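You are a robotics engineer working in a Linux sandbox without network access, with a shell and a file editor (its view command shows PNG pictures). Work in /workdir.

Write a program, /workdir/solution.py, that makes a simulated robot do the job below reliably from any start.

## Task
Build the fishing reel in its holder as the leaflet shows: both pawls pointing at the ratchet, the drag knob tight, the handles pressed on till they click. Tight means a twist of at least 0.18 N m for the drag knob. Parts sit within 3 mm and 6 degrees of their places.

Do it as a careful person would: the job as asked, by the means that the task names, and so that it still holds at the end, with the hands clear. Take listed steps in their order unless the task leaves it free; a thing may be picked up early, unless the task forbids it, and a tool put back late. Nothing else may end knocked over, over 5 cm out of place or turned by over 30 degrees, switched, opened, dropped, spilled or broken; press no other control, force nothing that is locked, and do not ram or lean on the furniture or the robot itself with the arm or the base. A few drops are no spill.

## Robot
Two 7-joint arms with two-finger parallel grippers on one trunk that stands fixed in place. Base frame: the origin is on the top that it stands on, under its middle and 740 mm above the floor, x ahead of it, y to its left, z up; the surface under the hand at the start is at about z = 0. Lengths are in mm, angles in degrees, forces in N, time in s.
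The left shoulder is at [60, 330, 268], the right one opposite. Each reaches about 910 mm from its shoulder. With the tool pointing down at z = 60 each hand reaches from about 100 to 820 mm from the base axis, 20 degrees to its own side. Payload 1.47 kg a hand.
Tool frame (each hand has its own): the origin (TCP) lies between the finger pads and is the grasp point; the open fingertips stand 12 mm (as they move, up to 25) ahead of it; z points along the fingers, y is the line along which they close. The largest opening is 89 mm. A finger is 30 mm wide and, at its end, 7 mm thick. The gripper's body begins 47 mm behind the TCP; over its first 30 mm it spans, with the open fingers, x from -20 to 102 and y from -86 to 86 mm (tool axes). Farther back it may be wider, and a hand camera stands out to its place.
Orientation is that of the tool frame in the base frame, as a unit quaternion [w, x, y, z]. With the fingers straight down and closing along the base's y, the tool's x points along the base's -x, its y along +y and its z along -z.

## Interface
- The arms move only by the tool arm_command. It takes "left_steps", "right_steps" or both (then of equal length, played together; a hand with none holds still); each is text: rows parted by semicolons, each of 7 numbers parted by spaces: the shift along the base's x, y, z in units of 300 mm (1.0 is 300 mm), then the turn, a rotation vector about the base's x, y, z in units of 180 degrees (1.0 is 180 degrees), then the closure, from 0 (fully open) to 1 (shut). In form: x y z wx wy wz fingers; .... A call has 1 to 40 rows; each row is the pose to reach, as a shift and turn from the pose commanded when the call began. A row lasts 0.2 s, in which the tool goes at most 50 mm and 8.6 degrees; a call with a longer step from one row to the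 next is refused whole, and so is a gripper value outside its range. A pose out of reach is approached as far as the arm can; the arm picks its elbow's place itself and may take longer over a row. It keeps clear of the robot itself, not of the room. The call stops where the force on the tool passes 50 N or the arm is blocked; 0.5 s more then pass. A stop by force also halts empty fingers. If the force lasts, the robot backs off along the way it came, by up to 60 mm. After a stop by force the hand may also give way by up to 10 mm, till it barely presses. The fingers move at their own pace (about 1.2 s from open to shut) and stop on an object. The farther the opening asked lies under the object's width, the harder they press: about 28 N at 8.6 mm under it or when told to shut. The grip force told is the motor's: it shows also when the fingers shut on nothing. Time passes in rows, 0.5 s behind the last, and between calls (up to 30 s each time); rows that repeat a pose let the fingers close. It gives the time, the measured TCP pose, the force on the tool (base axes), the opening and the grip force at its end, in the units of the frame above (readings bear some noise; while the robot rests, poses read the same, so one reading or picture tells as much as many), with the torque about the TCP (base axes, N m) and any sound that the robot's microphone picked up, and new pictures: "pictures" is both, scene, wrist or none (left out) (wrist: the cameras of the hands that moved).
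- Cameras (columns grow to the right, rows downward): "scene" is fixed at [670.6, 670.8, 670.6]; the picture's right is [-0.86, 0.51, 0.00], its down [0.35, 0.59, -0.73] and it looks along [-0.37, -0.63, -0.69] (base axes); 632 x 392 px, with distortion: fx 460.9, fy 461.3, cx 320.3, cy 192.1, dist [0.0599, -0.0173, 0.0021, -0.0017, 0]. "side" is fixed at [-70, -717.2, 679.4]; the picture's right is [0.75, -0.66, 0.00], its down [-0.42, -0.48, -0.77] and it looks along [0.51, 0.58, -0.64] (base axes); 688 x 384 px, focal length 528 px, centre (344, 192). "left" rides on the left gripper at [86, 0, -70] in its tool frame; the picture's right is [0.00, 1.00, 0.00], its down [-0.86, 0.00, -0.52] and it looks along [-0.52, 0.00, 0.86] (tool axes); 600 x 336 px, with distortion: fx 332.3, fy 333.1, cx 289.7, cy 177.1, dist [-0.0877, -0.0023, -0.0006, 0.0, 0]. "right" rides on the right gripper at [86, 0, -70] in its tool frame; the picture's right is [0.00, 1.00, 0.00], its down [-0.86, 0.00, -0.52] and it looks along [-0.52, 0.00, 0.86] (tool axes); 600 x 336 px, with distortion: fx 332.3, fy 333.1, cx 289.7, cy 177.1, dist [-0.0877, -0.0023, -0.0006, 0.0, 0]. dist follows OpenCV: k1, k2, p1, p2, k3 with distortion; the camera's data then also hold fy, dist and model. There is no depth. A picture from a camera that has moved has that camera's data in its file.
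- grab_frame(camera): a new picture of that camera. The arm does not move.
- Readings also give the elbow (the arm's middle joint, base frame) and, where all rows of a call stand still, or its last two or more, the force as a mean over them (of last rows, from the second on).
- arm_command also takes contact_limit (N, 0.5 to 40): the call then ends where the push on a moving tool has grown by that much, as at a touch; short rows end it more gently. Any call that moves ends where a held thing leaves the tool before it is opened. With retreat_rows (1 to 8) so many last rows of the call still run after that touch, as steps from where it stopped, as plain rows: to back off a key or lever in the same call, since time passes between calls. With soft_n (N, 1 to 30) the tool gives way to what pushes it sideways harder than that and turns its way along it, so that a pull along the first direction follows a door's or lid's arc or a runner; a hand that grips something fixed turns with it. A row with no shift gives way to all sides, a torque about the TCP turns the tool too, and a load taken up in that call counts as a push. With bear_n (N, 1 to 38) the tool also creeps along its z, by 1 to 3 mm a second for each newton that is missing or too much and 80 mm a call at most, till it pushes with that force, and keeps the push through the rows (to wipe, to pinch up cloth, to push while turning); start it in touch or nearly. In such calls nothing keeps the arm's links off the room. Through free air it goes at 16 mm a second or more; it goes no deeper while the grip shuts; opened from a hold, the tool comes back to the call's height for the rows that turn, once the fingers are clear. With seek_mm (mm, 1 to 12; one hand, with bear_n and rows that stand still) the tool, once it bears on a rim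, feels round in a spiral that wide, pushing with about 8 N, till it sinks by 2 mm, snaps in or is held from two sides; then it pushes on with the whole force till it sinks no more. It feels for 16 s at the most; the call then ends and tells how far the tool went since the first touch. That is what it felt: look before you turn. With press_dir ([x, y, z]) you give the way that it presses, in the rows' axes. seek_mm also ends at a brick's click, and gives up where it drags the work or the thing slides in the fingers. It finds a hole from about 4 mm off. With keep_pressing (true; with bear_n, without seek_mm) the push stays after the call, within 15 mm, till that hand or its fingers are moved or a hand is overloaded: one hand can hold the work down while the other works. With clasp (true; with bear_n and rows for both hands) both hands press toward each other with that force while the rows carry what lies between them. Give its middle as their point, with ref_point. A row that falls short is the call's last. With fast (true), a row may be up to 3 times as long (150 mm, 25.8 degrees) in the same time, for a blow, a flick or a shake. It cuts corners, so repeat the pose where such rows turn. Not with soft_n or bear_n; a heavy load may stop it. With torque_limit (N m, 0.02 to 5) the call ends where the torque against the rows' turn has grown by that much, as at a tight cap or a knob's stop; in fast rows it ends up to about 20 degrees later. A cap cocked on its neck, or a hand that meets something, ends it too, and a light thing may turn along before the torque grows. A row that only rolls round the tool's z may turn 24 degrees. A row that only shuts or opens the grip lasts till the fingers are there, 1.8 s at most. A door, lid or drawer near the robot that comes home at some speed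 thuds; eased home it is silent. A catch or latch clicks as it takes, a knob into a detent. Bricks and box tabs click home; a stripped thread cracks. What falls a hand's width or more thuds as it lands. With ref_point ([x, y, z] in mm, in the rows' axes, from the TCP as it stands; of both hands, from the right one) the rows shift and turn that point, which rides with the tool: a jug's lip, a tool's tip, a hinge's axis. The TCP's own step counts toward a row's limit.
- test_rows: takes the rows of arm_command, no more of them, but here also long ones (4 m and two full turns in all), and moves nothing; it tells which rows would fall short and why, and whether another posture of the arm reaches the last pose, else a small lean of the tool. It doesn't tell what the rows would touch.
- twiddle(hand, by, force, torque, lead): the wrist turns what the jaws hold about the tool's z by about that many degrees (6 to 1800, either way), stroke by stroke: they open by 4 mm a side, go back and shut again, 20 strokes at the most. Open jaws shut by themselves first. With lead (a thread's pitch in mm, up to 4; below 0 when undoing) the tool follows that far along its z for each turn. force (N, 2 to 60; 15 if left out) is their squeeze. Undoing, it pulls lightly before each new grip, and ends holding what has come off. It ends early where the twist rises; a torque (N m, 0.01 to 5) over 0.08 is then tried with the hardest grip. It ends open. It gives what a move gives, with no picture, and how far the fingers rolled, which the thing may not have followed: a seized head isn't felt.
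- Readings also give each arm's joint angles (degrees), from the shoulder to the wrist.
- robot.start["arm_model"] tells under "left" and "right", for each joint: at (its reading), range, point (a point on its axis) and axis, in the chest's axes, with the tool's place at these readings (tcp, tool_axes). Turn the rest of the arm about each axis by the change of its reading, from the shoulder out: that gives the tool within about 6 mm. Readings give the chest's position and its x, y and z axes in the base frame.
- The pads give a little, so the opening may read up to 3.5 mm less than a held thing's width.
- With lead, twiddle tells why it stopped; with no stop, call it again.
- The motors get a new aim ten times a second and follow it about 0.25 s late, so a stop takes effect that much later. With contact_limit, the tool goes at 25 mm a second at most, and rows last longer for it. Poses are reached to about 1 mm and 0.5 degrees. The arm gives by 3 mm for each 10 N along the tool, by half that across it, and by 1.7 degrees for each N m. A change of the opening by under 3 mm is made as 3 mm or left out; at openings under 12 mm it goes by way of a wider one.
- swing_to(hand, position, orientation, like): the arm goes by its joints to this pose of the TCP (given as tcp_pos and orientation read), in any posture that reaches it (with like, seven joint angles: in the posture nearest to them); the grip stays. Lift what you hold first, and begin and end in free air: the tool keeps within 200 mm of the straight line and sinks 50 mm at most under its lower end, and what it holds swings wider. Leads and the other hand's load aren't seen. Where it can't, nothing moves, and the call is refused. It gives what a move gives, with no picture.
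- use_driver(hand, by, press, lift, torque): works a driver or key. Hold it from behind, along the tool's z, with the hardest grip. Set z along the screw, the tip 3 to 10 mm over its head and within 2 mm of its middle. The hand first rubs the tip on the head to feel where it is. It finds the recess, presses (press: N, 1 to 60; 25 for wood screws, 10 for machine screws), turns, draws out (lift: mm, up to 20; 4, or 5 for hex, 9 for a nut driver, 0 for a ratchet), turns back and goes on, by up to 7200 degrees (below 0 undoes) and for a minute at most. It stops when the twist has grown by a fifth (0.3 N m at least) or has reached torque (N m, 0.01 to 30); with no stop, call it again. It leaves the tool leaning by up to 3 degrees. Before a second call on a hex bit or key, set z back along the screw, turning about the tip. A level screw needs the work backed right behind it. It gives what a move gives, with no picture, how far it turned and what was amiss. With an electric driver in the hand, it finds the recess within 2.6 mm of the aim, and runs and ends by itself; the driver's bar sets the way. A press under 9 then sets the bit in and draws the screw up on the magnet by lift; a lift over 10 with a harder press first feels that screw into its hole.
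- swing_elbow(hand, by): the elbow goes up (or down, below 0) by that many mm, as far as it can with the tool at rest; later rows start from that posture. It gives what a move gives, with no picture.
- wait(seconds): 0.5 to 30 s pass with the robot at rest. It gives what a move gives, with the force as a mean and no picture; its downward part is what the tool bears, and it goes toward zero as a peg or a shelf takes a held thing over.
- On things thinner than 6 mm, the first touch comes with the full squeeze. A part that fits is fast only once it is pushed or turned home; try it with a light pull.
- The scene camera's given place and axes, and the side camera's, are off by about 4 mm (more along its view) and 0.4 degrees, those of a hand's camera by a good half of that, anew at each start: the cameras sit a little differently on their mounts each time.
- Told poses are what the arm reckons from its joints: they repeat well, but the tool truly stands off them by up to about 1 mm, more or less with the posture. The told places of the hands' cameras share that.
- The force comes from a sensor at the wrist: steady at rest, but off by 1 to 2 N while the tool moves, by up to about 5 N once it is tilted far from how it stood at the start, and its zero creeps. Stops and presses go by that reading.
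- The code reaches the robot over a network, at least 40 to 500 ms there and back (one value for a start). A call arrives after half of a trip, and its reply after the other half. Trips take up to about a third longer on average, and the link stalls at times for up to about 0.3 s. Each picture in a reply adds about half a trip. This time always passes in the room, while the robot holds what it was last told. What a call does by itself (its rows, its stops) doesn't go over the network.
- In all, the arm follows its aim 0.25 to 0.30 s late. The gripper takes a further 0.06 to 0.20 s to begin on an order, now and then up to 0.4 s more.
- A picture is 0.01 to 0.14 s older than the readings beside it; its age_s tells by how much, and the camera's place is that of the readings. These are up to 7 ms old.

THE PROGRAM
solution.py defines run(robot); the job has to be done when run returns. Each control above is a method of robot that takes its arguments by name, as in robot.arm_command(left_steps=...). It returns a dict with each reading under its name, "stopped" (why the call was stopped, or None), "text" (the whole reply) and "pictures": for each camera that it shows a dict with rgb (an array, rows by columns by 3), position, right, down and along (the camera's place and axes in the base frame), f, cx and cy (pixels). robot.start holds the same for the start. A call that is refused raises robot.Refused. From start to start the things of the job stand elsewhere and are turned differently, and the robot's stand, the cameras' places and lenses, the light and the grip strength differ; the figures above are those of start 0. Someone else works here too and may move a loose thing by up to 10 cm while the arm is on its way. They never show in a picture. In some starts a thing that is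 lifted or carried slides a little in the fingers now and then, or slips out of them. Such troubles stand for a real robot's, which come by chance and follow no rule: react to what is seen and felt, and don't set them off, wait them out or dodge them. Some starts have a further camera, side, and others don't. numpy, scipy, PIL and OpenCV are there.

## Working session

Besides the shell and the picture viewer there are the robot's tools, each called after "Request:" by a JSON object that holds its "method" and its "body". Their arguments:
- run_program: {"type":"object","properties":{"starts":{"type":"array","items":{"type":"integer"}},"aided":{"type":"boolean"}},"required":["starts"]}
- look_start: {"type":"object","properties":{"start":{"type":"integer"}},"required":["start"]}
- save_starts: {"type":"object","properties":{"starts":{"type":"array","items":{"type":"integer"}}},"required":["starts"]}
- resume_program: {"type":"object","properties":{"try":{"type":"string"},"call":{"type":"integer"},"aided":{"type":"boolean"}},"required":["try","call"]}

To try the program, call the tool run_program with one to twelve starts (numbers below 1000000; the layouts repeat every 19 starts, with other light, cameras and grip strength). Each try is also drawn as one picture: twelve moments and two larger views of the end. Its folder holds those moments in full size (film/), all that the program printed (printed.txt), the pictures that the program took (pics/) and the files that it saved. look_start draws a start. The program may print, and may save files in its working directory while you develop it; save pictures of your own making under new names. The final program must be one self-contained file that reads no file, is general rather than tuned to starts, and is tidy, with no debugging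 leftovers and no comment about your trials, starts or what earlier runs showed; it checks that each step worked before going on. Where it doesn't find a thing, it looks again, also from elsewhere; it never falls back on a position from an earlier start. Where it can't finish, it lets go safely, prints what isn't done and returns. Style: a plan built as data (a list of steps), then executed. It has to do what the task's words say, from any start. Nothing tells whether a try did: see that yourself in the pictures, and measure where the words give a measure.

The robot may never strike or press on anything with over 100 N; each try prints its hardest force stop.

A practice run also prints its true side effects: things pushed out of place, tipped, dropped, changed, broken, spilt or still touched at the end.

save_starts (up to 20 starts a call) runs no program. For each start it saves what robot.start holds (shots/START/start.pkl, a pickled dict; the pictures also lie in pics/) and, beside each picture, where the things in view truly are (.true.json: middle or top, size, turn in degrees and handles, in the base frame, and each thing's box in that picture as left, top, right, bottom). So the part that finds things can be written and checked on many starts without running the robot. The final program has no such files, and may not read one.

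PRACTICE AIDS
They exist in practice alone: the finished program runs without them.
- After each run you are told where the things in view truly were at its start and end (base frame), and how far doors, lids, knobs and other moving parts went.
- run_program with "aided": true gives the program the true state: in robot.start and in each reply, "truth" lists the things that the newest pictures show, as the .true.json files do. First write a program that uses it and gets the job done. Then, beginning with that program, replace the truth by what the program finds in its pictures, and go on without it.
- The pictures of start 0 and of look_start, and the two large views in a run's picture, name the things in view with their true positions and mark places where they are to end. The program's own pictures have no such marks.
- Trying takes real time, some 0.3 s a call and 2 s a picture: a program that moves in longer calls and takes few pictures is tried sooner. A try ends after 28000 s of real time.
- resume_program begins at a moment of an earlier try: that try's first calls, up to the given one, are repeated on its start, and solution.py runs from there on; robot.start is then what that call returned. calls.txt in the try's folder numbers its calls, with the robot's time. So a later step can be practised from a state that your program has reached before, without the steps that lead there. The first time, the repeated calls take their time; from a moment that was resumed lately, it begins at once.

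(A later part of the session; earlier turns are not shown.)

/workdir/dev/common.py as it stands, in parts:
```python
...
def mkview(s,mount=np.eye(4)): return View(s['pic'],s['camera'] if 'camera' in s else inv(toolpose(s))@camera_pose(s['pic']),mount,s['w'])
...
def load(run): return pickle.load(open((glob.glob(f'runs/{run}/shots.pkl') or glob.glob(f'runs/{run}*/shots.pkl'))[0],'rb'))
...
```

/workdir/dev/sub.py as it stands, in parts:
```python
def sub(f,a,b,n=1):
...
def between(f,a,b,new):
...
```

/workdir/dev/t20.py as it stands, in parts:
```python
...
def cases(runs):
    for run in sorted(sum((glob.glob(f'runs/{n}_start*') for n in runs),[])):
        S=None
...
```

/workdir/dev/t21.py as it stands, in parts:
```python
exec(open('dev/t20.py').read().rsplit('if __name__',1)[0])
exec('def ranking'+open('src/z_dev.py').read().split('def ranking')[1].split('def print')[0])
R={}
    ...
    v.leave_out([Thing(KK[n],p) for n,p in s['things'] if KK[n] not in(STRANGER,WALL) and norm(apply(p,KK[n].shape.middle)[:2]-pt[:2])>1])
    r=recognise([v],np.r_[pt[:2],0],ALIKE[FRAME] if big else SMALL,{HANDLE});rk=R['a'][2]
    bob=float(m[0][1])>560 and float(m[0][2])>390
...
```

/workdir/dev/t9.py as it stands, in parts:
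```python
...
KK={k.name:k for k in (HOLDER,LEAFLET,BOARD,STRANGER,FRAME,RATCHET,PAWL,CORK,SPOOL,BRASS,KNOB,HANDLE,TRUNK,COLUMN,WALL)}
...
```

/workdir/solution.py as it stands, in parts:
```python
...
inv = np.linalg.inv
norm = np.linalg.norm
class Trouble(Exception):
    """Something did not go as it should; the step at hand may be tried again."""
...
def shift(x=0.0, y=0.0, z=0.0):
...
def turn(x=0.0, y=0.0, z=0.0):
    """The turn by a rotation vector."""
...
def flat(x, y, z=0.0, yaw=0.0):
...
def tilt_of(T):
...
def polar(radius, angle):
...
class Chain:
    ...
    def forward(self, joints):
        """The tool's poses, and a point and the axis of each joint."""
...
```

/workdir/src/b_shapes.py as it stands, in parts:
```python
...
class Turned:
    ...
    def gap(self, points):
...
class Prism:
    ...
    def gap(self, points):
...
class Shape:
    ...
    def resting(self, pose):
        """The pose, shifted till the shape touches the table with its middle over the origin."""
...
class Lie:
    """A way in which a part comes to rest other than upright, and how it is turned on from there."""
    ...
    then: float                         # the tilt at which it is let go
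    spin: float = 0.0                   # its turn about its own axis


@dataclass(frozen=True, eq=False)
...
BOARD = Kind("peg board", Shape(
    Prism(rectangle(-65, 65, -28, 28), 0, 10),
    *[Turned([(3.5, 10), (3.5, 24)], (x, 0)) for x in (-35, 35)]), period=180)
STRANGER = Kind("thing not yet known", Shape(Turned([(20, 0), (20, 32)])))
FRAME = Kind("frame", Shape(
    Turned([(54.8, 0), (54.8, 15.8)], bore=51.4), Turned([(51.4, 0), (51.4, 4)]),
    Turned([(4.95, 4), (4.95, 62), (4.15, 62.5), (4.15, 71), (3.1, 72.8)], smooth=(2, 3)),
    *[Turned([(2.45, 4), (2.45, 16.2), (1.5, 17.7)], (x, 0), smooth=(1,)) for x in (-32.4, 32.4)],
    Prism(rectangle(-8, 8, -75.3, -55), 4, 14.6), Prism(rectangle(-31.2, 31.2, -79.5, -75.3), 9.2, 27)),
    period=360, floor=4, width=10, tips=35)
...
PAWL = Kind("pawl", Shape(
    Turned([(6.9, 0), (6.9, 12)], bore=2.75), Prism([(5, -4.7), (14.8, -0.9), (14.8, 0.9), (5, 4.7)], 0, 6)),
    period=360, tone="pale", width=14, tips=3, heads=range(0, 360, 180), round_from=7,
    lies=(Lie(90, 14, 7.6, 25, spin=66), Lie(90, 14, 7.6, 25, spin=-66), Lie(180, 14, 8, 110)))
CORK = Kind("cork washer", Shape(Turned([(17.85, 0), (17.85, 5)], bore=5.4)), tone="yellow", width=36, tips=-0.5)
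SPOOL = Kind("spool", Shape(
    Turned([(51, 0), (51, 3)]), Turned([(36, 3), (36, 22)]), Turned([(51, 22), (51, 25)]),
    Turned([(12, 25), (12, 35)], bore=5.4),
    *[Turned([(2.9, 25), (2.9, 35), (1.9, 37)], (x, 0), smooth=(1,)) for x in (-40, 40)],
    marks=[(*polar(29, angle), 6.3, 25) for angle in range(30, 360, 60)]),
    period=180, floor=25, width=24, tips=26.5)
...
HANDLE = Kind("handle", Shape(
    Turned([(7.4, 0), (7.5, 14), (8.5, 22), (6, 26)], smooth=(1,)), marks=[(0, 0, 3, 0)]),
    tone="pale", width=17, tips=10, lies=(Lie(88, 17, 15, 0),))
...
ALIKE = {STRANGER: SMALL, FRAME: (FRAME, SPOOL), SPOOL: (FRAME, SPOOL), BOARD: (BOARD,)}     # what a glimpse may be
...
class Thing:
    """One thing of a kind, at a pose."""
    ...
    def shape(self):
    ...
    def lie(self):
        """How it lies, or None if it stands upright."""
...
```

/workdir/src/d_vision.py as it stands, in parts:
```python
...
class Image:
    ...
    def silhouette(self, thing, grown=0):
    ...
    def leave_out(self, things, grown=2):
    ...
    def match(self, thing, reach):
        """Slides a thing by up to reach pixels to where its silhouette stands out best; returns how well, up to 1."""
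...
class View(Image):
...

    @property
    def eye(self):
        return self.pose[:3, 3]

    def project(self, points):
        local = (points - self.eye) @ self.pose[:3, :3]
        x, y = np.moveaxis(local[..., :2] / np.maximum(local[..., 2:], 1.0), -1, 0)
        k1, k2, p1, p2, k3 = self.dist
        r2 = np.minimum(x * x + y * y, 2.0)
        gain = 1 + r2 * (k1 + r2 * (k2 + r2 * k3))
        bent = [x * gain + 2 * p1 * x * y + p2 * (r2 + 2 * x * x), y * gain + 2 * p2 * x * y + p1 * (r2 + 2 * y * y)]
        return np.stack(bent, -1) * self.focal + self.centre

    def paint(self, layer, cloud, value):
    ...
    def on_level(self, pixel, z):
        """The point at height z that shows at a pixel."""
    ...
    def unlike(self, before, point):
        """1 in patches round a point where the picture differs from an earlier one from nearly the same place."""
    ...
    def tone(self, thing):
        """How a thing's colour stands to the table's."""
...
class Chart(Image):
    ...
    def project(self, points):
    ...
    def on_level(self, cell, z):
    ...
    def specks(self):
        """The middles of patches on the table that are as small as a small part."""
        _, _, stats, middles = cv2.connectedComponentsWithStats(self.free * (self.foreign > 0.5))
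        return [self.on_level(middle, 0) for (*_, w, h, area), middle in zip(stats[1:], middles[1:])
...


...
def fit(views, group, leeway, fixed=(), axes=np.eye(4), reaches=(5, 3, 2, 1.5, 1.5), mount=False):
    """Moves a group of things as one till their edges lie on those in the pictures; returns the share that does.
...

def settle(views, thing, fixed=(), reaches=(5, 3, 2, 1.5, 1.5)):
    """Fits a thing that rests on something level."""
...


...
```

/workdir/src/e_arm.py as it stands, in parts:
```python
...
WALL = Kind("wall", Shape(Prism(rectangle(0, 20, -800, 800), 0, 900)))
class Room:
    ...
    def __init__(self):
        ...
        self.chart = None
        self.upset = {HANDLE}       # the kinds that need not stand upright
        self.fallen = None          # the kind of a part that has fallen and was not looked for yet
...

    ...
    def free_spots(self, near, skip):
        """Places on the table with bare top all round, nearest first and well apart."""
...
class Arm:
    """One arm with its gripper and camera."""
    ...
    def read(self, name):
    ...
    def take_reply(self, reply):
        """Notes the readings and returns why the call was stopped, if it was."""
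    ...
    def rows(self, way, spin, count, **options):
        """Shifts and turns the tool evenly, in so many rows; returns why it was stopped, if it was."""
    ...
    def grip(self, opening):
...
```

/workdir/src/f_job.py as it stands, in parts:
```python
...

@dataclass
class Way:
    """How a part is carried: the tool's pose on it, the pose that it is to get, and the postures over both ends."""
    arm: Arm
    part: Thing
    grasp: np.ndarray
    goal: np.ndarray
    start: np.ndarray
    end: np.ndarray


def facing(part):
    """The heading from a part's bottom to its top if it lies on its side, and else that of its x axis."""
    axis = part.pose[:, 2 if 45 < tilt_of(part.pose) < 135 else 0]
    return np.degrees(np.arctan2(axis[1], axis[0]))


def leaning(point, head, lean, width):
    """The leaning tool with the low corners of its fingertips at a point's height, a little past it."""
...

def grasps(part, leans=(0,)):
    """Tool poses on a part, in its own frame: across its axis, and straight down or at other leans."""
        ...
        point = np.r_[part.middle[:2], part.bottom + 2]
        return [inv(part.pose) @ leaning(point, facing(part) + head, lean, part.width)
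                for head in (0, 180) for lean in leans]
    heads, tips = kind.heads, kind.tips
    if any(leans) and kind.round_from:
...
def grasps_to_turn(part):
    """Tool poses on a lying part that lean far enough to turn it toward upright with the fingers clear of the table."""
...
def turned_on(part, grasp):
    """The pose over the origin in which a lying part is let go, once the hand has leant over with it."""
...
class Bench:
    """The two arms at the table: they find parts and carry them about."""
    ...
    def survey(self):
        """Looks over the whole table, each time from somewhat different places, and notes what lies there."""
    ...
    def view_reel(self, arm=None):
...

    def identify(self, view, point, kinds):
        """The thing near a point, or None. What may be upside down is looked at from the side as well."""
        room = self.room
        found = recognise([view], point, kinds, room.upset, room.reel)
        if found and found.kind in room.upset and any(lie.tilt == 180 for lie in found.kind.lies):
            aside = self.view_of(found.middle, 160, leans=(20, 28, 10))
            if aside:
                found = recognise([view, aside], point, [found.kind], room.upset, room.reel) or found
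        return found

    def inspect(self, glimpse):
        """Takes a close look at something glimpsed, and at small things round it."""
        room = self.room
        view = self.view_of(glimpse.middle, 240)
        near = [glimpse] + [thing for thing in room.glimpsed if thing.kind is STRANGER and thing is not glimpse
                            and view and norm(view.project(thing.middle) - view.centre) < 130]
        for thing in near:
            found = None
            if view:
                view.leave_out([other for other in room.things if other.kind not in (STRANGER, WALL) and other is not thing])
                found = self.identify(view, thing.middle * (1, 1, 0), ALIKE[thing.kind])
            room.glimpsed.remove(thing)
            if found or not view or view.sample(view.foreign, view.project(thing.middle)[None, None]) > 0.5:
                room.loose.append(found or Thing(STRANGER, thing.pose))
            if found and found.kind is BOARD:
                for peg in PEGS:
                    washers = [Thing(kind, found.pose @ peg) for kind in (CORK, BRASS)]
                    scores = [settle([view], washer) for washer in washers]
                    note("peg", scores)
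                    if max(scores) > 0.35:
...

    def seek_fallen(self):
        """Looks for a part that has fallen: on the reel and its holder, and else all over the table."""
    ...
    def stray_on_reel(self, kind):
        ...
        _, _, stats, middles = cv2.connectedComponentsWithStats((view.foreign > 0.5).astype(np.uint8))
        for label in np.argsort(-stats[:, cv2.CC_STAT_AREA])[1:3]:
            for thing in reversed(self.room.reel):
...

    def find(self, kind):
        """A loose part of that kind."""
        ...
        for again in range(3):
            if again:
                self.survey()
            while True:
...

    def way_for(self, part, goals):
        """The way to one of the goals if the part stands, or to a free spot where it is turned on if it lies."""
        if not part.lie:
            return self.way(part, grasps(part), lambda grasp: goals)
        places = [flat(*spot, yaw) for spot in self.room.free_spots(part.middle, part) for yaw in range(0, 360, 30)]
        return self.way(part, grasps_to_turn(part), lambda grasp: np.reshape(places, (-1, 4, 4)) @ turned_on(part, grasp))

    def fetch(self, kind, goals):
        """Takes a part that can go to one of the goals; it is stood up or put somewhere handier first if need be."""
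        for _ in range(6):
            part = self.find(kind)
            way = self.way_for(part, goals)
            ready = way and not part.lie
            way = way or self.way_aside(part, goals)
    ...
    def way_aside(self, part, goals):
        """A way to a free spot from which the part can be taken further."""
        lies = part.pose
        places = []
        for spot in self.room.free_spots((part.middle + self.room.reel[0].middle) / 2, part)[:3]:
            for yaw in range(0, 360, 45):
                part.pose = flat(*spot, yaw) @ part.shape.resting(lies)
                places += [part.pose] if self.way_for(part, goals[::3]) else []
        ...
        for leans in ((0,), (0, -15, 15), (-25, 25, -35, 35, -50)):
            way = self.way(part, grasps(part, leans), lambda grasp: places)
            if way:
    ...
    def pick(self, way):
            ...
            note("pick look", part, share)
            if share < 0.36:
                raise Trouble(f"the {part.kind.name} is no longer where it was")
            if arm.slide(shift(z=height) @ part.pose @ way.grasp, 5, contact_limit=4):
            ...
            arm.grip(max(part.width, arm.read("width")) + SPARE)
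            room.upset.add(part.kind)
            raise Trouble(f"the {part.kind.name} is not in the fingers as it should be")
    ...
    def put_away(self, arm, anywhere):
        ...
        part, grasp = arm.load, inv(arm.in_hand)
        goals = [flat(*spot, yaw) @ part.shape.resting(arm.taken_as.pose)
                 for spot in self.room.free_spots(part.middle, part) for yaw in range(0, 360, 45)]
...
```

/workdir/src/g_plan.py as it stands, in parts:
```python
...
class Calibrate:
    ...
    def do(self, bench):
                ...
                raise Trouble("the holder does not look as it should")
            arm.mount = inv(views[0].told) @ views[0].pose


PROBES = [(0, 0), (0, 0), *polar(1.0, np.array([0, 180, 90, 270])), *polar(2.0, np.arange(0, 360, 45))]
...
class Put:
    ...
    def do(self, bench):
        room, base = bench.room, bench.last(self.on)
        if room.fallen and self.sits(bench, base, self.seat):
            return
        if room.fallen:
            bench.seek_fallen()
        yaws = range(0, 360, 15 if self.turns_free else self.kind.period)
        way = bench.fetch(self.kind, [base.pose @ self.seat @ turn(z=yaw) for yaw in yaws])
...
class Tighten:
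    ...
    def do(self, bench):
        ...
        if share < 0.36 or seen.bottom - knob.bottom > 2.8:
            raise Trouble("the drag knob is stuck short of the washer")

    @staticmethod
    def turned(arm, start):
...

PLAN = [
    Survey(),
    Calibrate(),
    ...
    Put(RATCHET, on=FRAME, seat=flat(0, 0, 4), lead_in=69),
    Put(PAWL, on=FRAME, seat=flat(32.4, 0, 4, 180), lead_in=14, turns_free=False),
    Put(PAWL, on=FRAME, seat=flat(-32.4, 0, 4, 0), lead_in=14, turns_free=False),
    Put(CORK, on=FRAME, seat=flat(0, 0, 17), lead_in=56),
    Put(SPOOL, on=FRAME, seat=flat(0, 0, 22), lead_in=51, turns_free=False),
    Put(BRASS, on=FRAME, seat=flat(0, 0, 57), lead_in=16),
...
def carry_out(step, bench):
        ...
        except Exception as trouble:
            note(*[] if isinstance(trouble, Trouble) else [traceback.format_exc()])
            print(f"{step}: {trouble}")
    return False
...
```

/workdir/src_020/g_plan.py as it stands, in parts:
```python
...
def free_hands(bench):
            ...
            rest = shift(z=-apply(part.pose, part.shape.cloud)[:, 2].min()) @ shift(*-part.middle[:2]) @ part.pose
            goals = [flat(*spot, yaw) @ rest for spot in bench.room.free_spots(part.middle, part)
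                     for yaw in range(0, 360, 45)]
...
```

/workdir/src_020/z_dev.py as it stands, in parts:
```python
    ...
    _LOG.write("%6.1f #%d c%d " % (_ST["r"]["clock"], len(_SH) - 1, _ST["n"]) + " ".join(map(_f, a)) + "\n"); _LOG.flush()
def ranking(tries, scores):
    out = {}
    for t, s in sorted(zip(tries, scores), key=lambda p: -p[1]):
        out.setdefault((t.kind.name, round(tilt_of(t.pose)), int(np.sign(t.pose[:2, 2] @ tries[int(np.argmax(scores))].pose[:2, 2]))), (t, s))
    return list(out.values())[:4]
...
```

View /tmp/m.png

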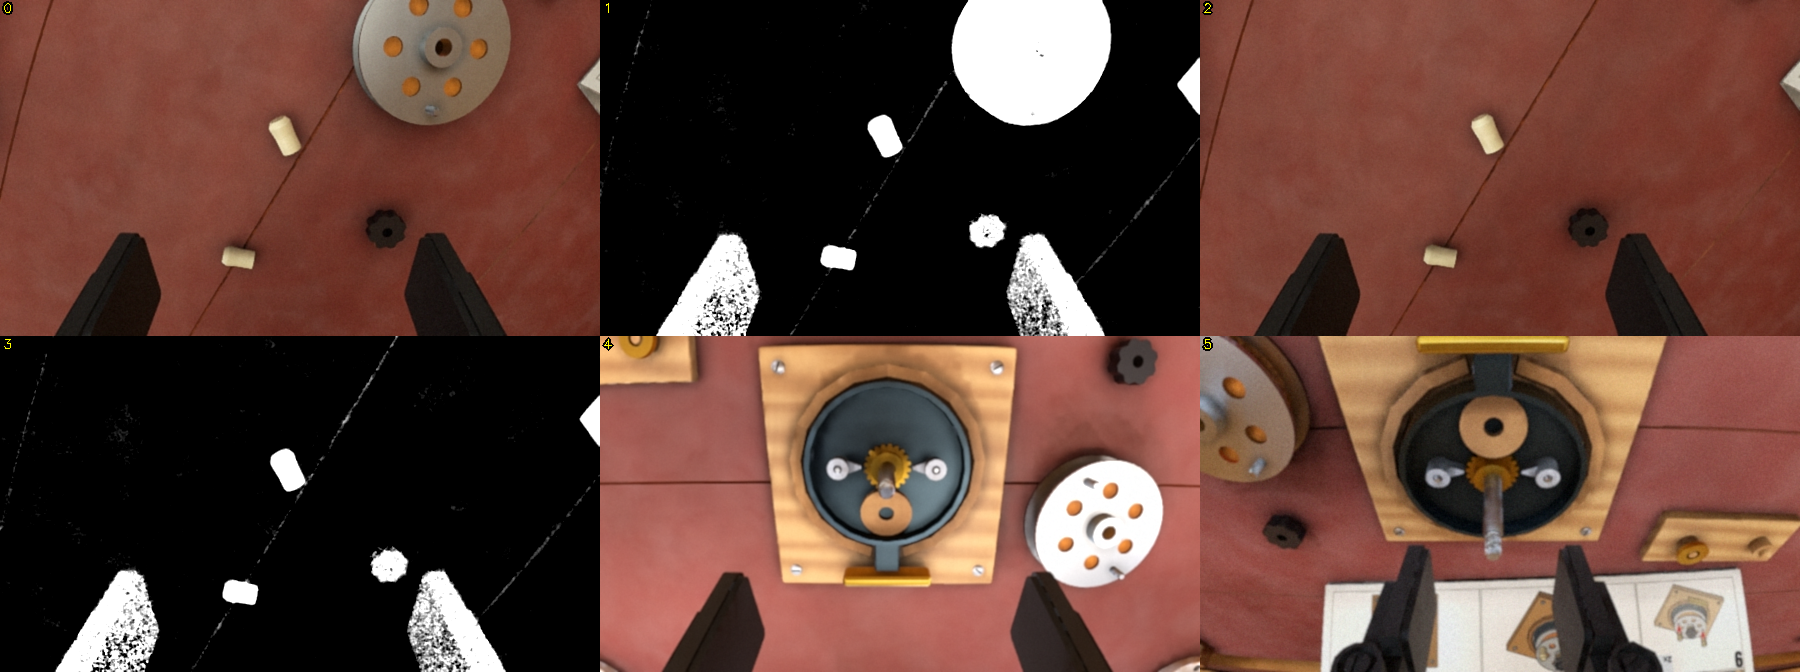

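```bash
cd /workdir && cp -r src src_022 && cat > /tmp/e4.py <<'EOF'
exec(open('dev/sub.py').read())
f='b_shapes.py'
sub(f,'''    spin: float = 0.0                   # its turn about its own axis
''','''    spin: float = 0.0                   # its turn about its own axis
    head: float = 0.0                   # the hand's heading from that axis, to take it from above
''')
sub(f,'lies=(Lie(90, 14, 7.6, 25, spin=66), Lie(90, 14, 7.6, 25, spin=-66), Lie','lies=(Lie(90, 13, 7.6, 25, spin=66, head=90), Lie(90, 13, 7.6, 25, spin=-66, head=90), Lie')
sub(f,'''    @property
    def width(self):''','''    @property
    def lean(self):
        """By how much it is tilted more than it would be on something level."""
        return tilt_of(self.pose) - (self.lie.tilt if self.lie else 0)

    @property
    def at_rest(self):
        """Its pose over the origin, if it lay the same way on the table."""
        axis = np.cross(self.pose[:3, 2], (0, 0, 1))
        return self.shape.resting(turn(*self.lean * axis / (norm(axis) + 1e-9)) @ self.pose)

    @property
    def width(self):''')
f='d_vision.py'
between(f,'def settle(',None,'''def settle(views, thing, fixed=(), reaches=(5, 3, 2, 1.5, 1.5), slant=4):
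    """Fits a thing at rest: on something level, unless it leans already."""
    slant *= abs(thing.lean) > 3
    turns = 10 if thing.kind.period or thing.lie else 0
    return fit(views, [thing], (3, 3, slant / 3, slant, slant, turns), fixed, reaches=reaches)


def leaning_poses(thing):
    """The poses of a thing with one side or another propped up."""
    for way in range(0, 360, 60):
        tipped = Thing(thing.kind, shift(*thing.middle) @ turn(*polar(16, way)) @ shift(*-thing.middle) @ thing.pose)
        yield shift(z=thing.bottom - tipped.bottom) @ tipped.pose


def recognise(views, point, kinds, dropped, fixed):
    """The thing of one of the kinds that rests near a point, or None. What was dropped may lie or lean in any way."""
    def score(thing, **options):
        return (settle(views, thing, fixed, **options) * views[0].match(Thing(thing.kind, thing.pose), 0)
                * (1 if thing.kind.tone in ("", views[0].tone(thing)) else 0.65))

    covers = {}
    for kind in kinds:
        for rests in kind.rests(kind in dropped or kind is HANDLE):
            things = [Thing(kind, shift(*point) @ rest) for rest in rests]
            found = {thing: views[0].match(thing, int(20 + kind.shape.radius / 2)) for thing in things}
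            covers.update(sorted(found.items(), key=lambda item: -item[1])[:24])
    least = max(max(covers.values()) - 0.15, 0.35)
    scores = {thing: score(thing) for thing, cover in covers.items() if cover > least}
    for thing in sorted([thing for thing in scores if thing.kind in dropped], key=scores.get)[-2:]:
        for pose in leaning_poses(thing):
            other = Thing(thing.kind, pose)
            scores[other] = score(other, reaches=(7, 5, 4, 3, 2, 1.5, 1.5), slant=9) - 0.07
    note("recognise", point, ranking(scores, list(scores.values())), least)
    return max(scores, key=scores.get) if scores and max(scores.values()) > 0.34 else None
''')
f='e_arm.py'
between(f,'        self.upset = {HANDLE}','\n    @property\n    def things','''        self.dropped = set()        # the kinds of which a part has fallen
        self.fallen = None          # the kind of a part that has left the hand and was not looked for yet
        self.portrait = None        # the last view of the reel with all in order, and the arm that took it
        self.before = {}            # for each kind, that view from before one was first picked up
''')
f='f_job.py'
sub(f,'def grasps(part, leans=(0,)):','def grasps(part, dropped, leans=(0,)):')
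sub(f,'facing(part) + head, lean, part.width)','facing(part) + part.lie.head + head, lean, part.width)')
sub(f,'heads, tips = kind.heads, kind.tips','heads, tips = kind.heads, max(kind.tips, 0.7) if kind in dropped else kind.tips')
between(f,'    def identify(','            if found and found.kind is BOARD','''    def identify(self, view, point, kinds):
        """The thing near a point, or None. What may have been dropped is looked at from the side as well."""
        room = self.room
        found = recognise([view], point, kinds, room.dropped, room.reel)
        if found and found.kind in room.dropped and (abs(found.lean) > 3 or found.kind is not HANDLE):
            aside = self.view_of(found.middle, 130 + 2 * found.shape.radius, leans=(20, 28, 10))
            if aside:
                found = recognise([view, aside], point, [found.kind], room.dropped, room.reel) or found
        return found

    def inspect(self, glimpse):
        """Takes a close look at something glimpsed, and at small things that show well round it."""
        room = self.room
        view = self.view_of(glimpse.middle, 240, leans=np.roll((-10, -31, 10, 28), 2 - 2 * self.surveys))
        near = [glimpse]
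        if view:
            view.leave_out([thing for thing in room.things if thing.kind not in (STRANGER, WALL) and thing is not glimpse])
            near += [thing for thing in room.glimpsed if thing.kind is STRANGER and thing is not glimpse
                     and norm(view.project(thing.middle) - view.centre) < 130
                     and view.free[view.silhouette(thing, 4) > 0].all()]
        for thing in near:
            found = view and self.identify(view, thing.middle * (1, 1, 0), ALIKE[thing.kind])
            if found or thing is glimpse:
                room.glimpsed.remove(thing)
                if found or not view or view.foreign[view.silhouette(thing) > 0].sum() > 100:
                    room.loose.append(found or Thing(STRANGER, thing.pose))
            if found:
                view.leave_out([found])
''')
sub(f,'''            if found:
                view.leave_out([found])
            if found and found.kind is BOARD:''','''            if found and found.kind is not BOARD:
                view.leave_out([found])
            elif found:''')
between(f,'    def seek_fallen(','        _, _, stats, middles','''    def search_anew(self, kind):
        """Looks for a part on the reel and its holder, if one was dropped, and else all over the table."""
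        stray = kind in self.room.dropped and self.stray_on_reel(kind)
        if stray:
            self.room.loose.insert(0, stray)
        else:
            self.survey()

    def stray_on_reel(self, kind):
        """The part that lies where the reel looks most unlike it did, or None."""
        before, arm = self.room.before[kind]
        view, _ = self.view_reel(arm)
        view.leave_out([thing for thing in self.room.reel if thing.kind is kind])
        view.foreign = view.unlike(before, self.room.reel[-1].middle) * view.free * view.silhouette(self.room.reel[0], 60)
''')
between(f,'        for label in np.argsort','    def find(','''        for label in np.argsort(-stats[:, cv2.CC_STAT_AREA])[1:4]:
            for thing in reversed(self.room.reel):
                point = view.on_level(middles[label], thing.pose[2, 3] + thing.kind.floor + 6) - (0, 0, 6)
                if thing.kind.floor and thing.gap(point - (0, 0, 1)) < 6 and stats[label, cv2.CC_STAT_AREA] > 120:
                    stray = self.identify(view, point, [kind])
                    if stray:
                        return stray
        return None

''')
sub(f,'''            if again:
                self.survey()''','''            if again:
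                self.search_anew(kind)''')
between(f,'    def way_for(','    def fetch(','''    def way_for(self, part, goals):
        """The way to one of the goals if the part stands upright, and else to a free spot where it is righted."""
        holds = grasps_to_turn(part) if part.lie else grasps(part, self.room.dropped)
        if tilt_of(part.pose) < 3:
            return self.way(part, holds, lambda grasp: goals)
        places = [flat(*spot, yaw) for spot in self.room.free_spots(part.middle, part) for yaw in range(0, 360, 30)]
        return self.way(part, holds, lambda grasp: np.reshape(places, (-1, 4, 4))
                        @ (turned_on(part, grasp) if part.lie else part.at_rest))

''')
sub(f,'ready = way and not part.lie','ready = way and tilt_of(part.pose) < 3')
sub(f,'''        lies = part.pose
        places = []''','''        lies, rest = part.pose, part.at_rest
        places = []''');sub(f,'flat(*spot, yaw) @ part.shape.resting(lies)','flat(*spot, yaw) @ rest')
sub(f,'grasps(part, leans), lambda','grasps(part, self.room.dropped, leans), lambda')
sub(f,'room.upset.add(part.kind)','room.dropped.add(part.kind)')
sub(f,'part.shape.resting(arm.taken_as.pose)','arm.taken_as.at_rest')
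sub(f,'''        if share < 0.36:
                raise Trouble(f"the {part.kind.name} is no''','''        if share < (0.28 if part.kind in room.dropped else 0.36):
                raise Trouble(f"the {part.kind.name} is no''')
f='g_plan.py'
sub(f,'''        if room.fallen and self.sits(bench, base, self.seat):
            return
        if room.fallen:
            bench.seek_fallen()
''','''        room.before.setdefault(self.kind, room.portrait)
        if room.fallen and self.sits(bench, base, self.seat):
            return
        if room.fallen:
            room.dropped.add(self.kind)
            bench.search_anew(self.kind)
            room.fallen = None
''')
sub(f,'''            arm.mount = inv(views[0].told) @ views[0].pose
''','''            arm.mount = inv(views[0].told) @ views[0].pose
        bench.room.portrait = bench.view_reel()
''')
sub(f,'''@dataclass
class Tighten:''','''@dataclass
class Recheck:
    """Makes sure that a part that is about to be covered still sits as it should, and else puts it on anew."""
    put: Put

    def __str__(self):
        return f"check the {self.put.kind.name} once more"

    def do(self, bench):
        room, seat = bench.room, (bench.last(self.put.on).pose @ self.put.seat)[:3, 3]
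        for part in [thing for thing in room.reel if thing.kind is self.put.kind and norm(thing.pose[:3, 3] - seat) < 5]:
            room.reel.remove(part)
            room.fallen = part.kind
        self.put.do(bench)


@dataclass
class Tighten:''')
sub(f,'''            raise Trouble("the drag knob is stuck short of the washer")
''','''            raise Trouble("the drag knob is stuck short of the washer")
        fit([view], [bench.last(SPOOL)], (0, 0, 0, 0, 0, 10), bench.room.reel, reaches=(9, 7, 5, 3, 2, 1.5))
''')
sub(f,'''PLAN = [
''','''FIRST_PAWL = Put(PAWL, on=FRAME, seat=flat(32.4, 0, 4, 180), lead_in=14, turns_free=False)
SECOND_PAWL = Put(PAWL, on=FRAME, seat=flat(-32.4, 0, 4, 0), lead_in=14, turns_free=False)
PLAN = [
''')
sub(f,'''    Put(PAWL, on=FRAME, seat=flat(32.4, 0, 4, 180), lead_in=14, turns_free=False),
    Put(PAWL, on=FRAME, seat=flat(-32.4, 0, 4, 0), lead_in=14, turns_free=False),
    Put(CORK, on=FRAME, seat=flat(0, 0, 17), lead_in=56),
''','''    FIRST_PAWL,
    SECOND_PAWL,
    Put(CORK, on=FRAME, seat=flat(0, 0, 17), lead_in=56),
    Recheck(FIRST_PAWL),
    Recheck(SECOND_PAWL),
''')
sub(f,'            note(*[] if isinstance(trouble, Trouble) else [traceback.format_exc()])\n','            note(*[] if isinstance(trouble, Trouble) else [traceback.format_exc()]) if not isinstance(trouble, Trouble) else 0\n')
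s=open('src/z_dev.py').read().replace('''def ranking(tries, scores):
    out = {}''','''def ranking(tries, scores):
    out = {}; tries = list(tries)''').replace('round(tilt_of(t.pose)), int(','t.lie, abs(t.lean) > 3, int(');open('src/z_dev.py','w').write(s)
EOF
python3 /tmp/e4.py && cat > dev/stress.py <<'EOF'


# practice only: lets parts fall on purpose
_RNG = np.random.default_rng(); _ARM = {"u": None, "n": {}}
_pick, _swing, _lower = Bench.pick, Arm.swing, Put.lower
def _pick2(self, way):
    _pick(self, way); k = way.part.kind.name; _ARM["u"] = None
    if _ARM["n"].get(k, 0) < QUOTA.get(k, 0) and _RNG.random() < CHANCE:
        _ARM["u"] = _RNG.choice([_RNG.uniform(.1, 1), _RNG.uniform(.8, 1), 2], p=[.5, .35, .15])
def _drop(arm, way):
    k = arm.load.kind.name; _ARM["n"][k] = _ARM["n"].get(k, 0) + 1; _ARM["u"] = None
    note("DROP", k, arm.load.middle, way)
    arm.opening = arm.read("width") + 8; load, arm.load = arm.load, None
    arm.rows(way, (0, 0, 0), 3); arm.grip(0); arm.load = load; arm.take_reply(arm.readings)
def _swing2(self, joints, pose=None, splits=3):
    u = _ARM["u"]
    if self.load and u is not None and u <= 1 and pose is not None:
        s = self.read("joint angles"); T = self.chain.forward(np.array([s + max(u - .12, 0) * (joints - s), s + u * (joints - s)]))[0]
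        _swing(self, s + max(u - .12, 0) * (joints - s), None, 1); d = (T[1] - T[0])[:3, 3]
        _drop(self, d * min(1, 70 / (norm(d) + 1e-6)))
    _swing(self, joints, pose, splits)
def _lower2(self, bench, arm, base, seat):
    if _ARM["u"] == 2: _drop(arm, np.array([0, 0, -2.]))
    _lower(self, bench, arm, base, seat)
Bench.pick, Arm.swing, Put.lower = _pick2, _swing2, _lower2
EOF
cat > dev/build.sh <<'EOF'
#!/bin/bash
cd /workdir
if [ "$1" = final ]; then cat src/[a-y]_*.py | grep -v '^ *note(' > solution.py; else cat src/[a-z]_*.py > solution.py; fi
if [ "$1" = stress ]; then cat dev/stress.py >> solution.py; echo "$2" >> solution.py; fi
python3 -m py_compile solution.py && wc -l solution.py
EOF
cat > /tmp/v5.py <<'EOF'
exec(open('dev/t9.py').read().split("if __name__")[0])
exec('def _f'+open('src/z_dev.py').read().split('def _f')[1].split('def note')[0]);exec('def ranking'+open('src/z_dev.py').read().split('def ranking')[1].split('def print')[0])
def note(*a): print(*map(_f,a))
S=load('022_start33');idx=[int(l.split()[1][1:]) for l in open('runs/022_start33/log.txt') if ' check pawl' in l]
b,v,w=[mkview(S[i],S[i]['mount']) for i in (idx[-1],62,63)];reel=[Thing(KK[n],p) for n,p in S[62]['reel']]
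v.foreign=v.unlike(b,reel[-1].middle)
t0=time.time()
for V in([v],[v,w]):
    r=recognise(V,np.array([293.2,1.7,19.86]),[CORK],{CORK},reel);print(r.middle,r.pose[:3,2],time.time()-t0)
    print(settle([w],r,reel,(7,5,3,2,1.5,1.5)),r.middle,r.pose[:3,2])
EOF
python3 /tmp/v5.py; sed -i 's/,{HANDLE});rk/,set(),[]);rk/' dev/t21.py; python3 dev/t21.py 022_start2 2>&1 | tail -3; sed -i "s/glob.glob(f'runs\/{n}_start\*')/glob.glob(f'runs\/{n}*')/" dev/t20.py; python3 dev/t21.py 022_start3 022_start24 | tail -12
```

```text
recognise [293.2    1.7   19.86] [[cork washer[294.73 0.94 24.33 y1.3 t8.8] 0.51] [cork washer[293.05 1.03 19.86 y0.0 t0.0] 0.49]] 0.64
[294.35   0.98  26.8 ] [-0.15  0.02  0.99] 0.39041876792907715
0.7184418923781226 [293.89   0.57  27.69] [-0.16  0.01  0.99]
recognise [293.2    1.7   19.86] [[cork washer[294.82 0.70 24.54 y0.6 t9.2] 0.43] [cork washer[293.00 1.01 19.86 y0.0 t0.0] 0.34]] 0.64
[294.43   0.78  27.  ] [-0.16  0.03  0.99] 1.1731457710266113
0.7214661947124403 [293.85   0.57  27.75] [-0.16  0.01  0.99]
0.00033926963806152344
022_start24 164 brass washer 0.0 -> None None 0.15
022_start24 176 brass washer 0.0 -> None None 0.15
022_start24 188 brass washer 0.0 -> None None 0.17
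022_start24 200 brass washer 0.0 -> None None 0.15
022_start24 212 brass washer 0.0 -> None None 0.14
022_start24 224 brass washer 0.0 -> None None 0.15
022_start24 237 brass washer 0.0 -> None None 0.14
022_start24 249 brass washer 0.0 -> None None 0.16
022_start24 261 brass washer 0.0 -> None None 0.14
022_start30 20 pawl -150.0 -> None None 0.18
022_start30 89 cork washer 0.0 -> None None 0.23
022_start33 21 handle 72.3 -> None None 0.14Traceback (most recent call last):
  File "/workdir/dev/t21.py", line 15, in <module>
    D[n].append((rk[0][1],rk[1][1] if len(rk)>1 else 0,v.tone(rk[0][0])))
                 ~~^^^
IndexError: list index out of range
```

```bash
cd /workdir && dev/build.sh stress 'CHANCE=.6; QUOTA={"frame":1,"ratchet":1,"pawl":2,"cork washer":1,"spool":1,"brass washer":1,"drag knob":1,"handle":2}' && python3 dev/t5.py 8
```

```text
1752 solution.py
8 732 fra:l0/0r11 rat:r0/0r21 paw:lF121/0r11 paw:l28/0r11 cor:l0/0r11 spo:rF52/0r11 bra:l0/0r11 dra:r0/0r11 han:r0/0r11 han:r0/0r11ASIDE0 6
```

Request:
{"method": "run_program", "body": {"starts": [40,42,43,45,48,49,52,55]}}

```text
start 40: the program ran to its end; ended at 1320 s after 809 calls; force stops 0; side effects: none; picture: runs/023_start40/film.png
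truly, at the start (base frame, mm): reel frame middle [287.0, 223.0, 37.0], turned 91.0 degrees; brass ratchet middle [326.0, 435.0, 7.0], turned 118.0 degrees; steel pawl middle [268.0, 353.0, 6.0], turned 47.0 degrees; steel pawl middle [403.0, 396.0, 6.0], turned 15.0 degrees; cork washer middle [435.0, 325.0, 23.0], turned -107.0 degrees; reel spool middle [285.0, -129.0, 19.0], turned -105.0 degrees; brass washer middle [415.0, 258.0, 22.0], turned -107.0 degrees; drag knob middle [433.0, -125.0, 8.0], turned 58.0 degrees; reel handle middle [336.0, -369.0, 8.0], turned -69.0 degrees; reel handle middle [544.0, -218.0, 8.0], turned -68.0 degrees; fishing reel leaflet middle [631.0, 56.0, 133.0], turned -91.0 degrees; peg board middle [425.0, 291.0, 12.0], turned -107.0 degrees; fishing bobber middle [665.0, 610.0, 15.0], turned -90.0 degrees; fishing bobber middle [715.0, 550.0, 15.0], turned -90.0 degrees
truly, at the end (base frame, mm): reel frame middle [357.0, 64.0, 60.0], turned -65.0 degrees; brass ratchet middle [326.0, 435.0, 7.0], turned 118.0 degrees; steel pawl middle [268.0, 353.0, 6.0], turned 47.0 degrees; steel pawl middle [403.0, 396.0, 6.0], turned 15.0 degrees; cork washer middle [435.0, 325.0, 23.0], turned -107.0 degrees; reel spool middle [285.0, -129.0, 19.0], turned -105.0 degrees; brass washer middle [415.0, 258.0, 22.0], turned -107.0 degrees; drag knob middle [433.0, -125.0, 8.0], turned 58.0 degrees; reel handle middle [336.0, -369.0, 8.0], turned -69.0 degrees; reel handle middle [544.0, -218.0, 8.0], turned -68.0 degrees
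put the frame on the holder: no frame is to be seen
put the frame on the holder: no frame is to be seen
put the frame on the holder: no frame is to be seen
put the frame on the holder: no frame is to be seen
Not done: put the frame on the holder; put the ratchet on the frame; put the pawl on the frame; put the pawl o

start 42: the program ran to its end; ended at 676 s after 426 calls; force stops 0; side effects: none; picture: runs/023_start42/film.png
truly, at the start (base frame, mm): reel frame middle [252.0, 129.0, 37.0], turned -39.0 degrees; brass ratchet middle [277.0, 335.0, 7.0], turned -5.0 degrees; steel pawl middle [219.0, 280.0, 6.0], turned 65.0 degrees; steel pawl middle [389.0, 230.0, 6.0], turned 45.0 degrees; cork washer middle [489.0, 192.0, 23.0], turned -116.0 degrees; reel spool middle [222.0, -240.0, 19.0], turned 51.0 degrees; brass washer middle [459.0, 129.0, 22.0], turned -116.0 degrees; drag knob middle [470.0, -259.0, 8.0], turned 39.0 degrees; reel handle middle [460.0, -314.0, 8.0], turned 110.0 degrees; reel handle middle [462.0, -406.0, 8.0], turned 100.0 degrees; fishing reel leaflet middle [656.0, -77.0, 133.0], turned -87.0 degrees; peg board middle [474.0, 161.0, 12.0], turned -116.0 degrees
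truly, at the end (base frame, mm): reel frame middle [362.0, -50.0, 53.0], turned -90.0 degrees; brass ratchet middle [375.0, -49.0, 27.0], turned -27.0 degrees; steel pawl middle [455.0, 203.0, 12.0], turned 143.0 degrees; steel pawl middle [369.0, -148.0, 5.0], turned 133.0 degrees; cork washer middle [489.0, 192.0, 23.0], turned -116.0 degrees; reel spool middle [222.0, -240.0, 19.0], turned 51.0 degrees; brass washer middle [459.0, 129.0, 22.0], turned -116.0 degrees; drag knob middle [470.0, -259.0, 8.0], turned 39.0 degrees; reel handle middle [460.0, -314.0, 8.0], turned 110.0 degrees; reel handle middle [462.0, -406.0, 8.0], turned 100.0 degrees
take the hands clear: the arm cannot go there: it found no way there; nothing moved
take the hands clear: the arm cannot go there: it found no way there; nothing moved
take the hands clear: the arm cannot go there: it found no way there; nothing moved
take the hands clear: the arm cannot go there: it found no way there; nothing moved
Not done: put the pawl on the frame; put the pawl on the frame; put the cork washer on the frame; check the pa

start 43: the program ran to its end; ended at 1354 s after 831 calls; force stops 0; side effects: none; picture: runs/023_start43/film.png
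truly, at the start (base frame, mm): reel frame middle [234.0, 188.0, 37.0], turned -38.0 degrees; brass ratchet middle [317.0, 355.0, 7.0], turned 88.0 degrees; steel pawl middle [359.0, 249.0, 6.0], turned 0.0 degrees; steel pawl middle [376.0, 360.0, 6.0], turned 21.0 degrees; cork washer middle [448.0, 254.0, 23.0], turned -91.0 degrees; reel spool middle [395.0, -116.0, 19.0], turned -60.0 degrees; brass washer middle [447.0, 184.0, 22.0], turned -91.0 degrees; drag knob middle [452.0, -246.0, 8.0], turned -15.0 degrees; reel handle middle [340.0, -219.0, 8.0], turned -35.0 degrees; reel handle middle [359.0, -332.0, 8.0], turned 16.0 degrees; peg board middle [447.0, 219.0, 12.0], turned -91.0 degrees; fishing reel leaflet middle [641.0, 128.0, 133.0], turned -98.0 degrees
truly, at the end (base frame, mm): reel frame middle [287.0, 167.0, 47.0], turned -67.0 degrees; brass ratchet middle [317.0, 355.0, 7.0], turned 88.0 degrees; steel pawl middle [359.0, 249.0, 6.0], turned 0.0 degrees; steel pawl middle [376.0, 360.0, 6.0], turned 21.0 degrees; cork washer middle [448.0, 254.0, 23.0], turned -91.0 degrees; reel spool middle [395.0, -116.0, 19.0], turned -60.0 degrees; brass washer middle [447.0, 184.0, 22.0], turned -91.0 degrees; drag knob middle [452.0, -246.0, 8.0], turned -15.0 degrees; reel handle middle [340.0, -219.0, 8.0], turned -35.0 degrees; reel handle middle [359.0, -332.0, 8.0], turned 16.0 degrees
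put the frame on the holder: no frame is to be seen
put the frame on the holder: no frame is to be seen
put the frame on the holder: no frame is to be seen
put the frame on the holder: no frame is to be seen
Not done: put the frame on the holder; put the ratchet on the frame; put the pawl on the frame; put the pawl o

start 45: the program ran to its end; ended at 1374 s after 839 calls; force stops 0; side effects: none; picture: runs/023_start45/film.png
truly, at the start (base frame, mm): reel frame middle [146.0, 88.0, 37.0], turned 63.0 degrees; brass ratchet middle [310.0, 150.0, 7.0], turned 44.0 degrees; steel pawl middle [284.0, 94.0, 6.0], turned -105.0 degrees; steel pawl middle [551.0, 278.0, 6.0], turned -79.0 degrees; cork washer middle [463.0, 185.0, 23.0], turned -83.0 degrees; reel spool middle [496.0, -185.0, 19.0], turned -8.0 degrees; brass washer middle [472.0, 116.0, 22.0], turned -83.0 degrees; drag knob middle [379.0, -239.0, 8.0], turned 112.0 degrees; reel handle middle [205.0, -230.0, 8.0], turned -149.0 degrees; reel handle middle [391.0, -405.0, 8.0], turned -154.0 degrees; peg board middle [467.0, 150.0, 12.0], turned -83.0 degrees; fishing reel leaflet middle [669.0, -50.0, 133.0], turned -90.0 degrees
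truly, at the end (base frame, mm): reel frame middle [252.0, -15.0, 47.0], turned -27.0 degrees; brass ratchet middle [310.0, 150.0, 7.0], turned 44.0 degrees; steel pawl middle [284.0, 94.0, 6.0], turned -105.0 degrees; steel pawl middle [551.0, 278.0, 6.0], turned -79.0 degrees; cork washer middle [463.0, 185.0, 23.0], turned -83.0 degrees; reel spool middle [496.0, -185.0, 19.0], turned -8.0 degrees; brass washer middle [472.0, 116.0, 22.0], turned -83.0 degrees; drag knob middle [379.0, -239.0, 8.0], turned 112.0 degrees; reel handle middle [205.0, -230.0, 8.0], turned -149.0 degrees; reel handle middle [391.0, -405.0, 8.0], turned -154.0 degrees
put the frame on the holder: no frame is to be seen
put the frame on the holder: no frame is to be seen
put the frame on the holder: no frame is to be seen
put the frame on the holder: no frame is to be seen
Not done: put the frame on the holder; put the ratchet on the frame; put the pawl on the frame; put the pawl o

start 48: the program ran to its end; ended at 531 s after 369 calls; force stops 0; side effects: none; picture: runs/023_start48/film.png
truly, at the start (base frame, mm): reel frame middle [332.0, 156.0, 37.0], turned 58.0 degrees; brass ratchet middle [356.0, 358.0, 7.0], turned -164.0 degrees; steel pawl middle [188.0, 308.0, 6.0], turned -60.0 degrees; steel pawl middle [464.0, 313.0, 6.0], turned 22.0 degrees; cork washer middle [463.0, 201.0, 23.0], turned -90.0 degrees; reel spool middle [579.0, -347.0, 19.0], turned 150.0 degrees; brass washer middle [463.0, 131.0, 22.0], turned -90.0 degrees; drag knob middle [415.0, -198.0, 8.0], turned 62.0 degrees; reel handle middle [296.0, -348.0, 8.0], turned -138.0 degrees; reel handle middle [436.0, -276.0, 8.0], turned 56.0 degrees; peg board middle [463.0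, 166.0, 12.0], turned -90.0 degrees; fishing reel leaflet middle [642.0, -35.0, 133.0], turned -96.0 degrees
truly, at the end (base frame, mm): reel frame middle [361.0, -51.0, 53.0], turned -90.0 degrees; brass ratchet middle [375.0, -51.0, 27.0], turned 142.0 degrees; steel pawl middle [474.0, 337.0, 6.0], turned 175.0 degrees; steel pawl middle [464.0, 313.0, 6.0], turned 22.0 degrees; cork washer middle [463.0, 201.0, 23.0], turned -90.0 degrees; reel spool middle [579.0, -347.0, 19.0], turned 150.0 degrees; brass washer middle [463.0, 131.0, 22.0], turned -90.0 degrees; drag knob middle [415.0, -198.0, 8.0], turned 62.0 degrees; reel handle middle [296.0, -348.0, 8.0], turned -138.0 degrees; reel handle middle [436.0, -276.0, 8.0], turned 56.0 degrees
take the hands clear: the arm cannot go there: it found no way there; nothing moved
take the hands clear: the arm cannot go there: it found no way there; nothing moved
take the hands clear: the arm cannot go there: it found no way there; nothing moved
take the hands clear: the arm cannot go there: it found no way there; nothing moved
Not done: put the pawl on the frame; put the pawl on the frame; put the cork washer on the frame; check the pa

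start 49: the program ran to its end; ended at 1082 s after 663 calls; force stops 0; side effects: none; picture: runs/023_start49/film.png
truly, at the start (base frame, mm): reel frame middle [190.0, 70.0, 37.0], turned -96.0 degrees; brass ratchet middle [288.0, 196.0, 7.0], turned 167.0 degrees; steel pawl middle [409.0, 229.0, 6.0], turned 135.0 degrees; steel pawl middle [580.0, 100.0, 6.0], turned 163.0 degrees; cork washer middle [396.0, 74.0, 23.0], turned -103.0 degrees; reel spool middle [377.0, -517.0, 19.0], turned -111.0 degrees; brass washer middle [380.0, 6.0, 22.0], turned -103.0 degrees; drag knob middle [468.0, -275.0, 8.0], turned -113.0 degrees; reel handle middle [415.0, -306.0, 8.0], turned 140.0 degrees; reel handle middle [381.0, -417.0, 8.0], turned 159.0 degrees; peg board middle [388.0, 40.0, 12.0], turned -103.0 degrees; fishing reel leaflet middle [653.0, -175.0, 133.0], turned -85.0 degrees
truly, at the end (base frame, mm): reel frame middle [344.0, -161.0, 61.0], turned -110.0 degrees; brass ratchet middle [288.0, 196.0, 7.0], turned 167.0 degrees; steel pawl middle [409.0, 229.0, 6.0], turned 135.0 degrees; steel pawl middle [580.0, 100.0, 6.0], turned 163.0 degrees; cork washer middle [396.0, 74.0, 23.0], turned -103.0 degrees; reel spool middle [377.0, -517.0, 19.0], turned -111.0 degrees; brass washer middle [380.0, 6.0, 22.0], turned -103.0 degrees; drag knob middle [468.0, -275.0, 8.0], turned -113.0 degrees; reel handle middle [415.0, -306.0, 8.0], turned 140.0 degrees; reel handle middle [381.0, -417.0, 8.0], turned 159.0 degrees
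put the frame on the holder: the frame slipped out of the fingers
put the frame on the holder: no frame is to be seen
put the frame on the holder: no frame is to be seen
put the frame on the holder: no frame is to be seen
Not done: put the frame on the holder; put the ratchet on the frame; put the pawl on the frame; put the pawl o

start 52: the program ran to its end; ended at 1802 s after 1125 calls; force stops 0; side effects: none; picture: runs/023_start52/film.png
truly, at the start (base frame, mm): reel frame middle [237.0, 174.0, 37.0], turned -104.0 degrees; brass ratchet middle [315.0, 358.0, 7.0], turned 4.0 degrees; steel pawl middle [239.0, 302.0, 6.0], turned -55.0 degrees; steel pawl middle [553.0, 286.0, 6.0], turned -174.0 degrees; cork washer middle [417.0, 236.0, 23.0], turned -92.0 degrees; reel spool middle [282.0, -161.0, 19.0], turned -153.0 degrees; brass washer middle [414.0, 166.0, 22.0], turned -92.0 degrees; drag knob middle [401.0, -173.0, 8.0], turned 179.0 degrees; reel handle middle [262.0, -318.0, 8.0], turned 100.0 degrees; reel handle middle [405.0, -366.0, 8.0], turned 73.0 degrees; fishing reel leaflet middle [573.0, 44.0, 133.0], turned -87.0 degrees; peg board middle [415.0, 201.0, 12.0], turned -92.0 degrees; fishing bobber middle [665.0, 500.0, 15.0], turned -90.0 degrees; fishing bobber middle [615.0, 560.0, 15.0], turned -90.0 degrees
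truly, at the end (base frame, mm): reel frame middle [311.0, -1.0, 53.0], turned -90.0 degrees; brass ratchet middle [347.0, 44.0, 39.0], turned -49.0 degrees; steel pawl middle [239.0, 302.0, 6.0], turned -55.0 degrees; steel pawl middle [553.0, 286.0, 6.0], turned -174.0 degrees; cork washer middle [417.0, 236.0, 23.0], turned -92.0 degrees; reel spool middle [282.0, -161.0, 19.0], turned -153.0 degrees; brass washer middle [414.0, 166.0, 22.0], turned -92.0 degrees; drag knob middle [401.0, -173.0, 8.0], turned 179.0 degrees; reel handle middle [262.0, -318.0, 8.0], turned 100.0 degrees; reel handle middle [405.0, -366.0, 8.0], turned 73.0 degrees
put the ratchet on the frame: no ratchet is to be seen
put the ratchet on the frame: no ratchet is to be seen
put the ratchet on the frame: no ratchet is to be seen
put the ratchet on the frame: no ratchet is to be seen
Not done: put the ratchet on the frame; put the pawl on the frame; put the pawl on the frame; put the cork was

start 55: the program ran to its end; ended at 1455 s after 834 calls; force stops 0; side effects: none; picture: runs/023_start55/film.png
truly, at the start (base frame, mm): reel frame middle [210.0, 182.0, 37.0], turned -75.0 degrees; brass ratchet middle [345.0, 376.0, 7.0], turned 153.0 degrees; steel pawl middle [308.0, 299.0, 6.0], turned -96.0 degrees; steel pawl middle [502.0, 219.0, 6.0], turned -42.0 degrees; cork washer middle [404.0, 161.0, 23.0], turned -75.0 degrees; reel spool middle [379.0, -226.0, 19.0], turned -147.0 degrees; brass washer middle [422.0, 94.0, 22.0], turned -75.0 degrees; drag knob middle [509.0, -143.0, 8.0], turned -158.0 degrees; reel handle middle [374.0, -373.0, 8.0], turned -121.0 degrees; reel handle middle [548.0, -315.0, 8.0], turned -72.0 degrees; peg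 board middle [413.0, 128.0, 12.0], turned -75.0 degrees; fishing reel leaflet middle [659.0, -54.0, 133.0], turned -89.0 degrees
truly, at the end (base frame, mm): reel frame middle [365.0, -54.0, 57.0], turned -99.0 degrees; brass ratchet middle [345.0, 376.0, 7.0], turned 153.0 degrees; steel pawl middle [308.0, 299.0, 6.0], turned -96.0 degrees; steel pawl middle [502.0, 219.0, 6.0], turned -42.0 degrees; cork washer middle [404.0, 161.0, 23.0], turned -75.0 degrees; reel spool middle [379.0, -226.0, 19.0], turned -147.0 degrees; brass washer middle [422.0, 94.0, 22.0], turned -75.0 degrees; drag knob middle [509.0, -143.0, 8.0], turned -158.0 degrees; reel handle middle [374.0, -373.0, 8.0], turned -121.0 degrees; reel handle middle [548.0, -315.0, 8.0], turned -72.0 degrees
put the frame on the holder: no frame is to be seen
put the frame on the holder: no frame is to be seen
put the frame on the holder: no frame is to be seen
put the frame on the holder: no frame is to be seen
Not done: put the frame on the holder; put the ratchet on the frame; put the pawl on the frame; put the pawl o
```

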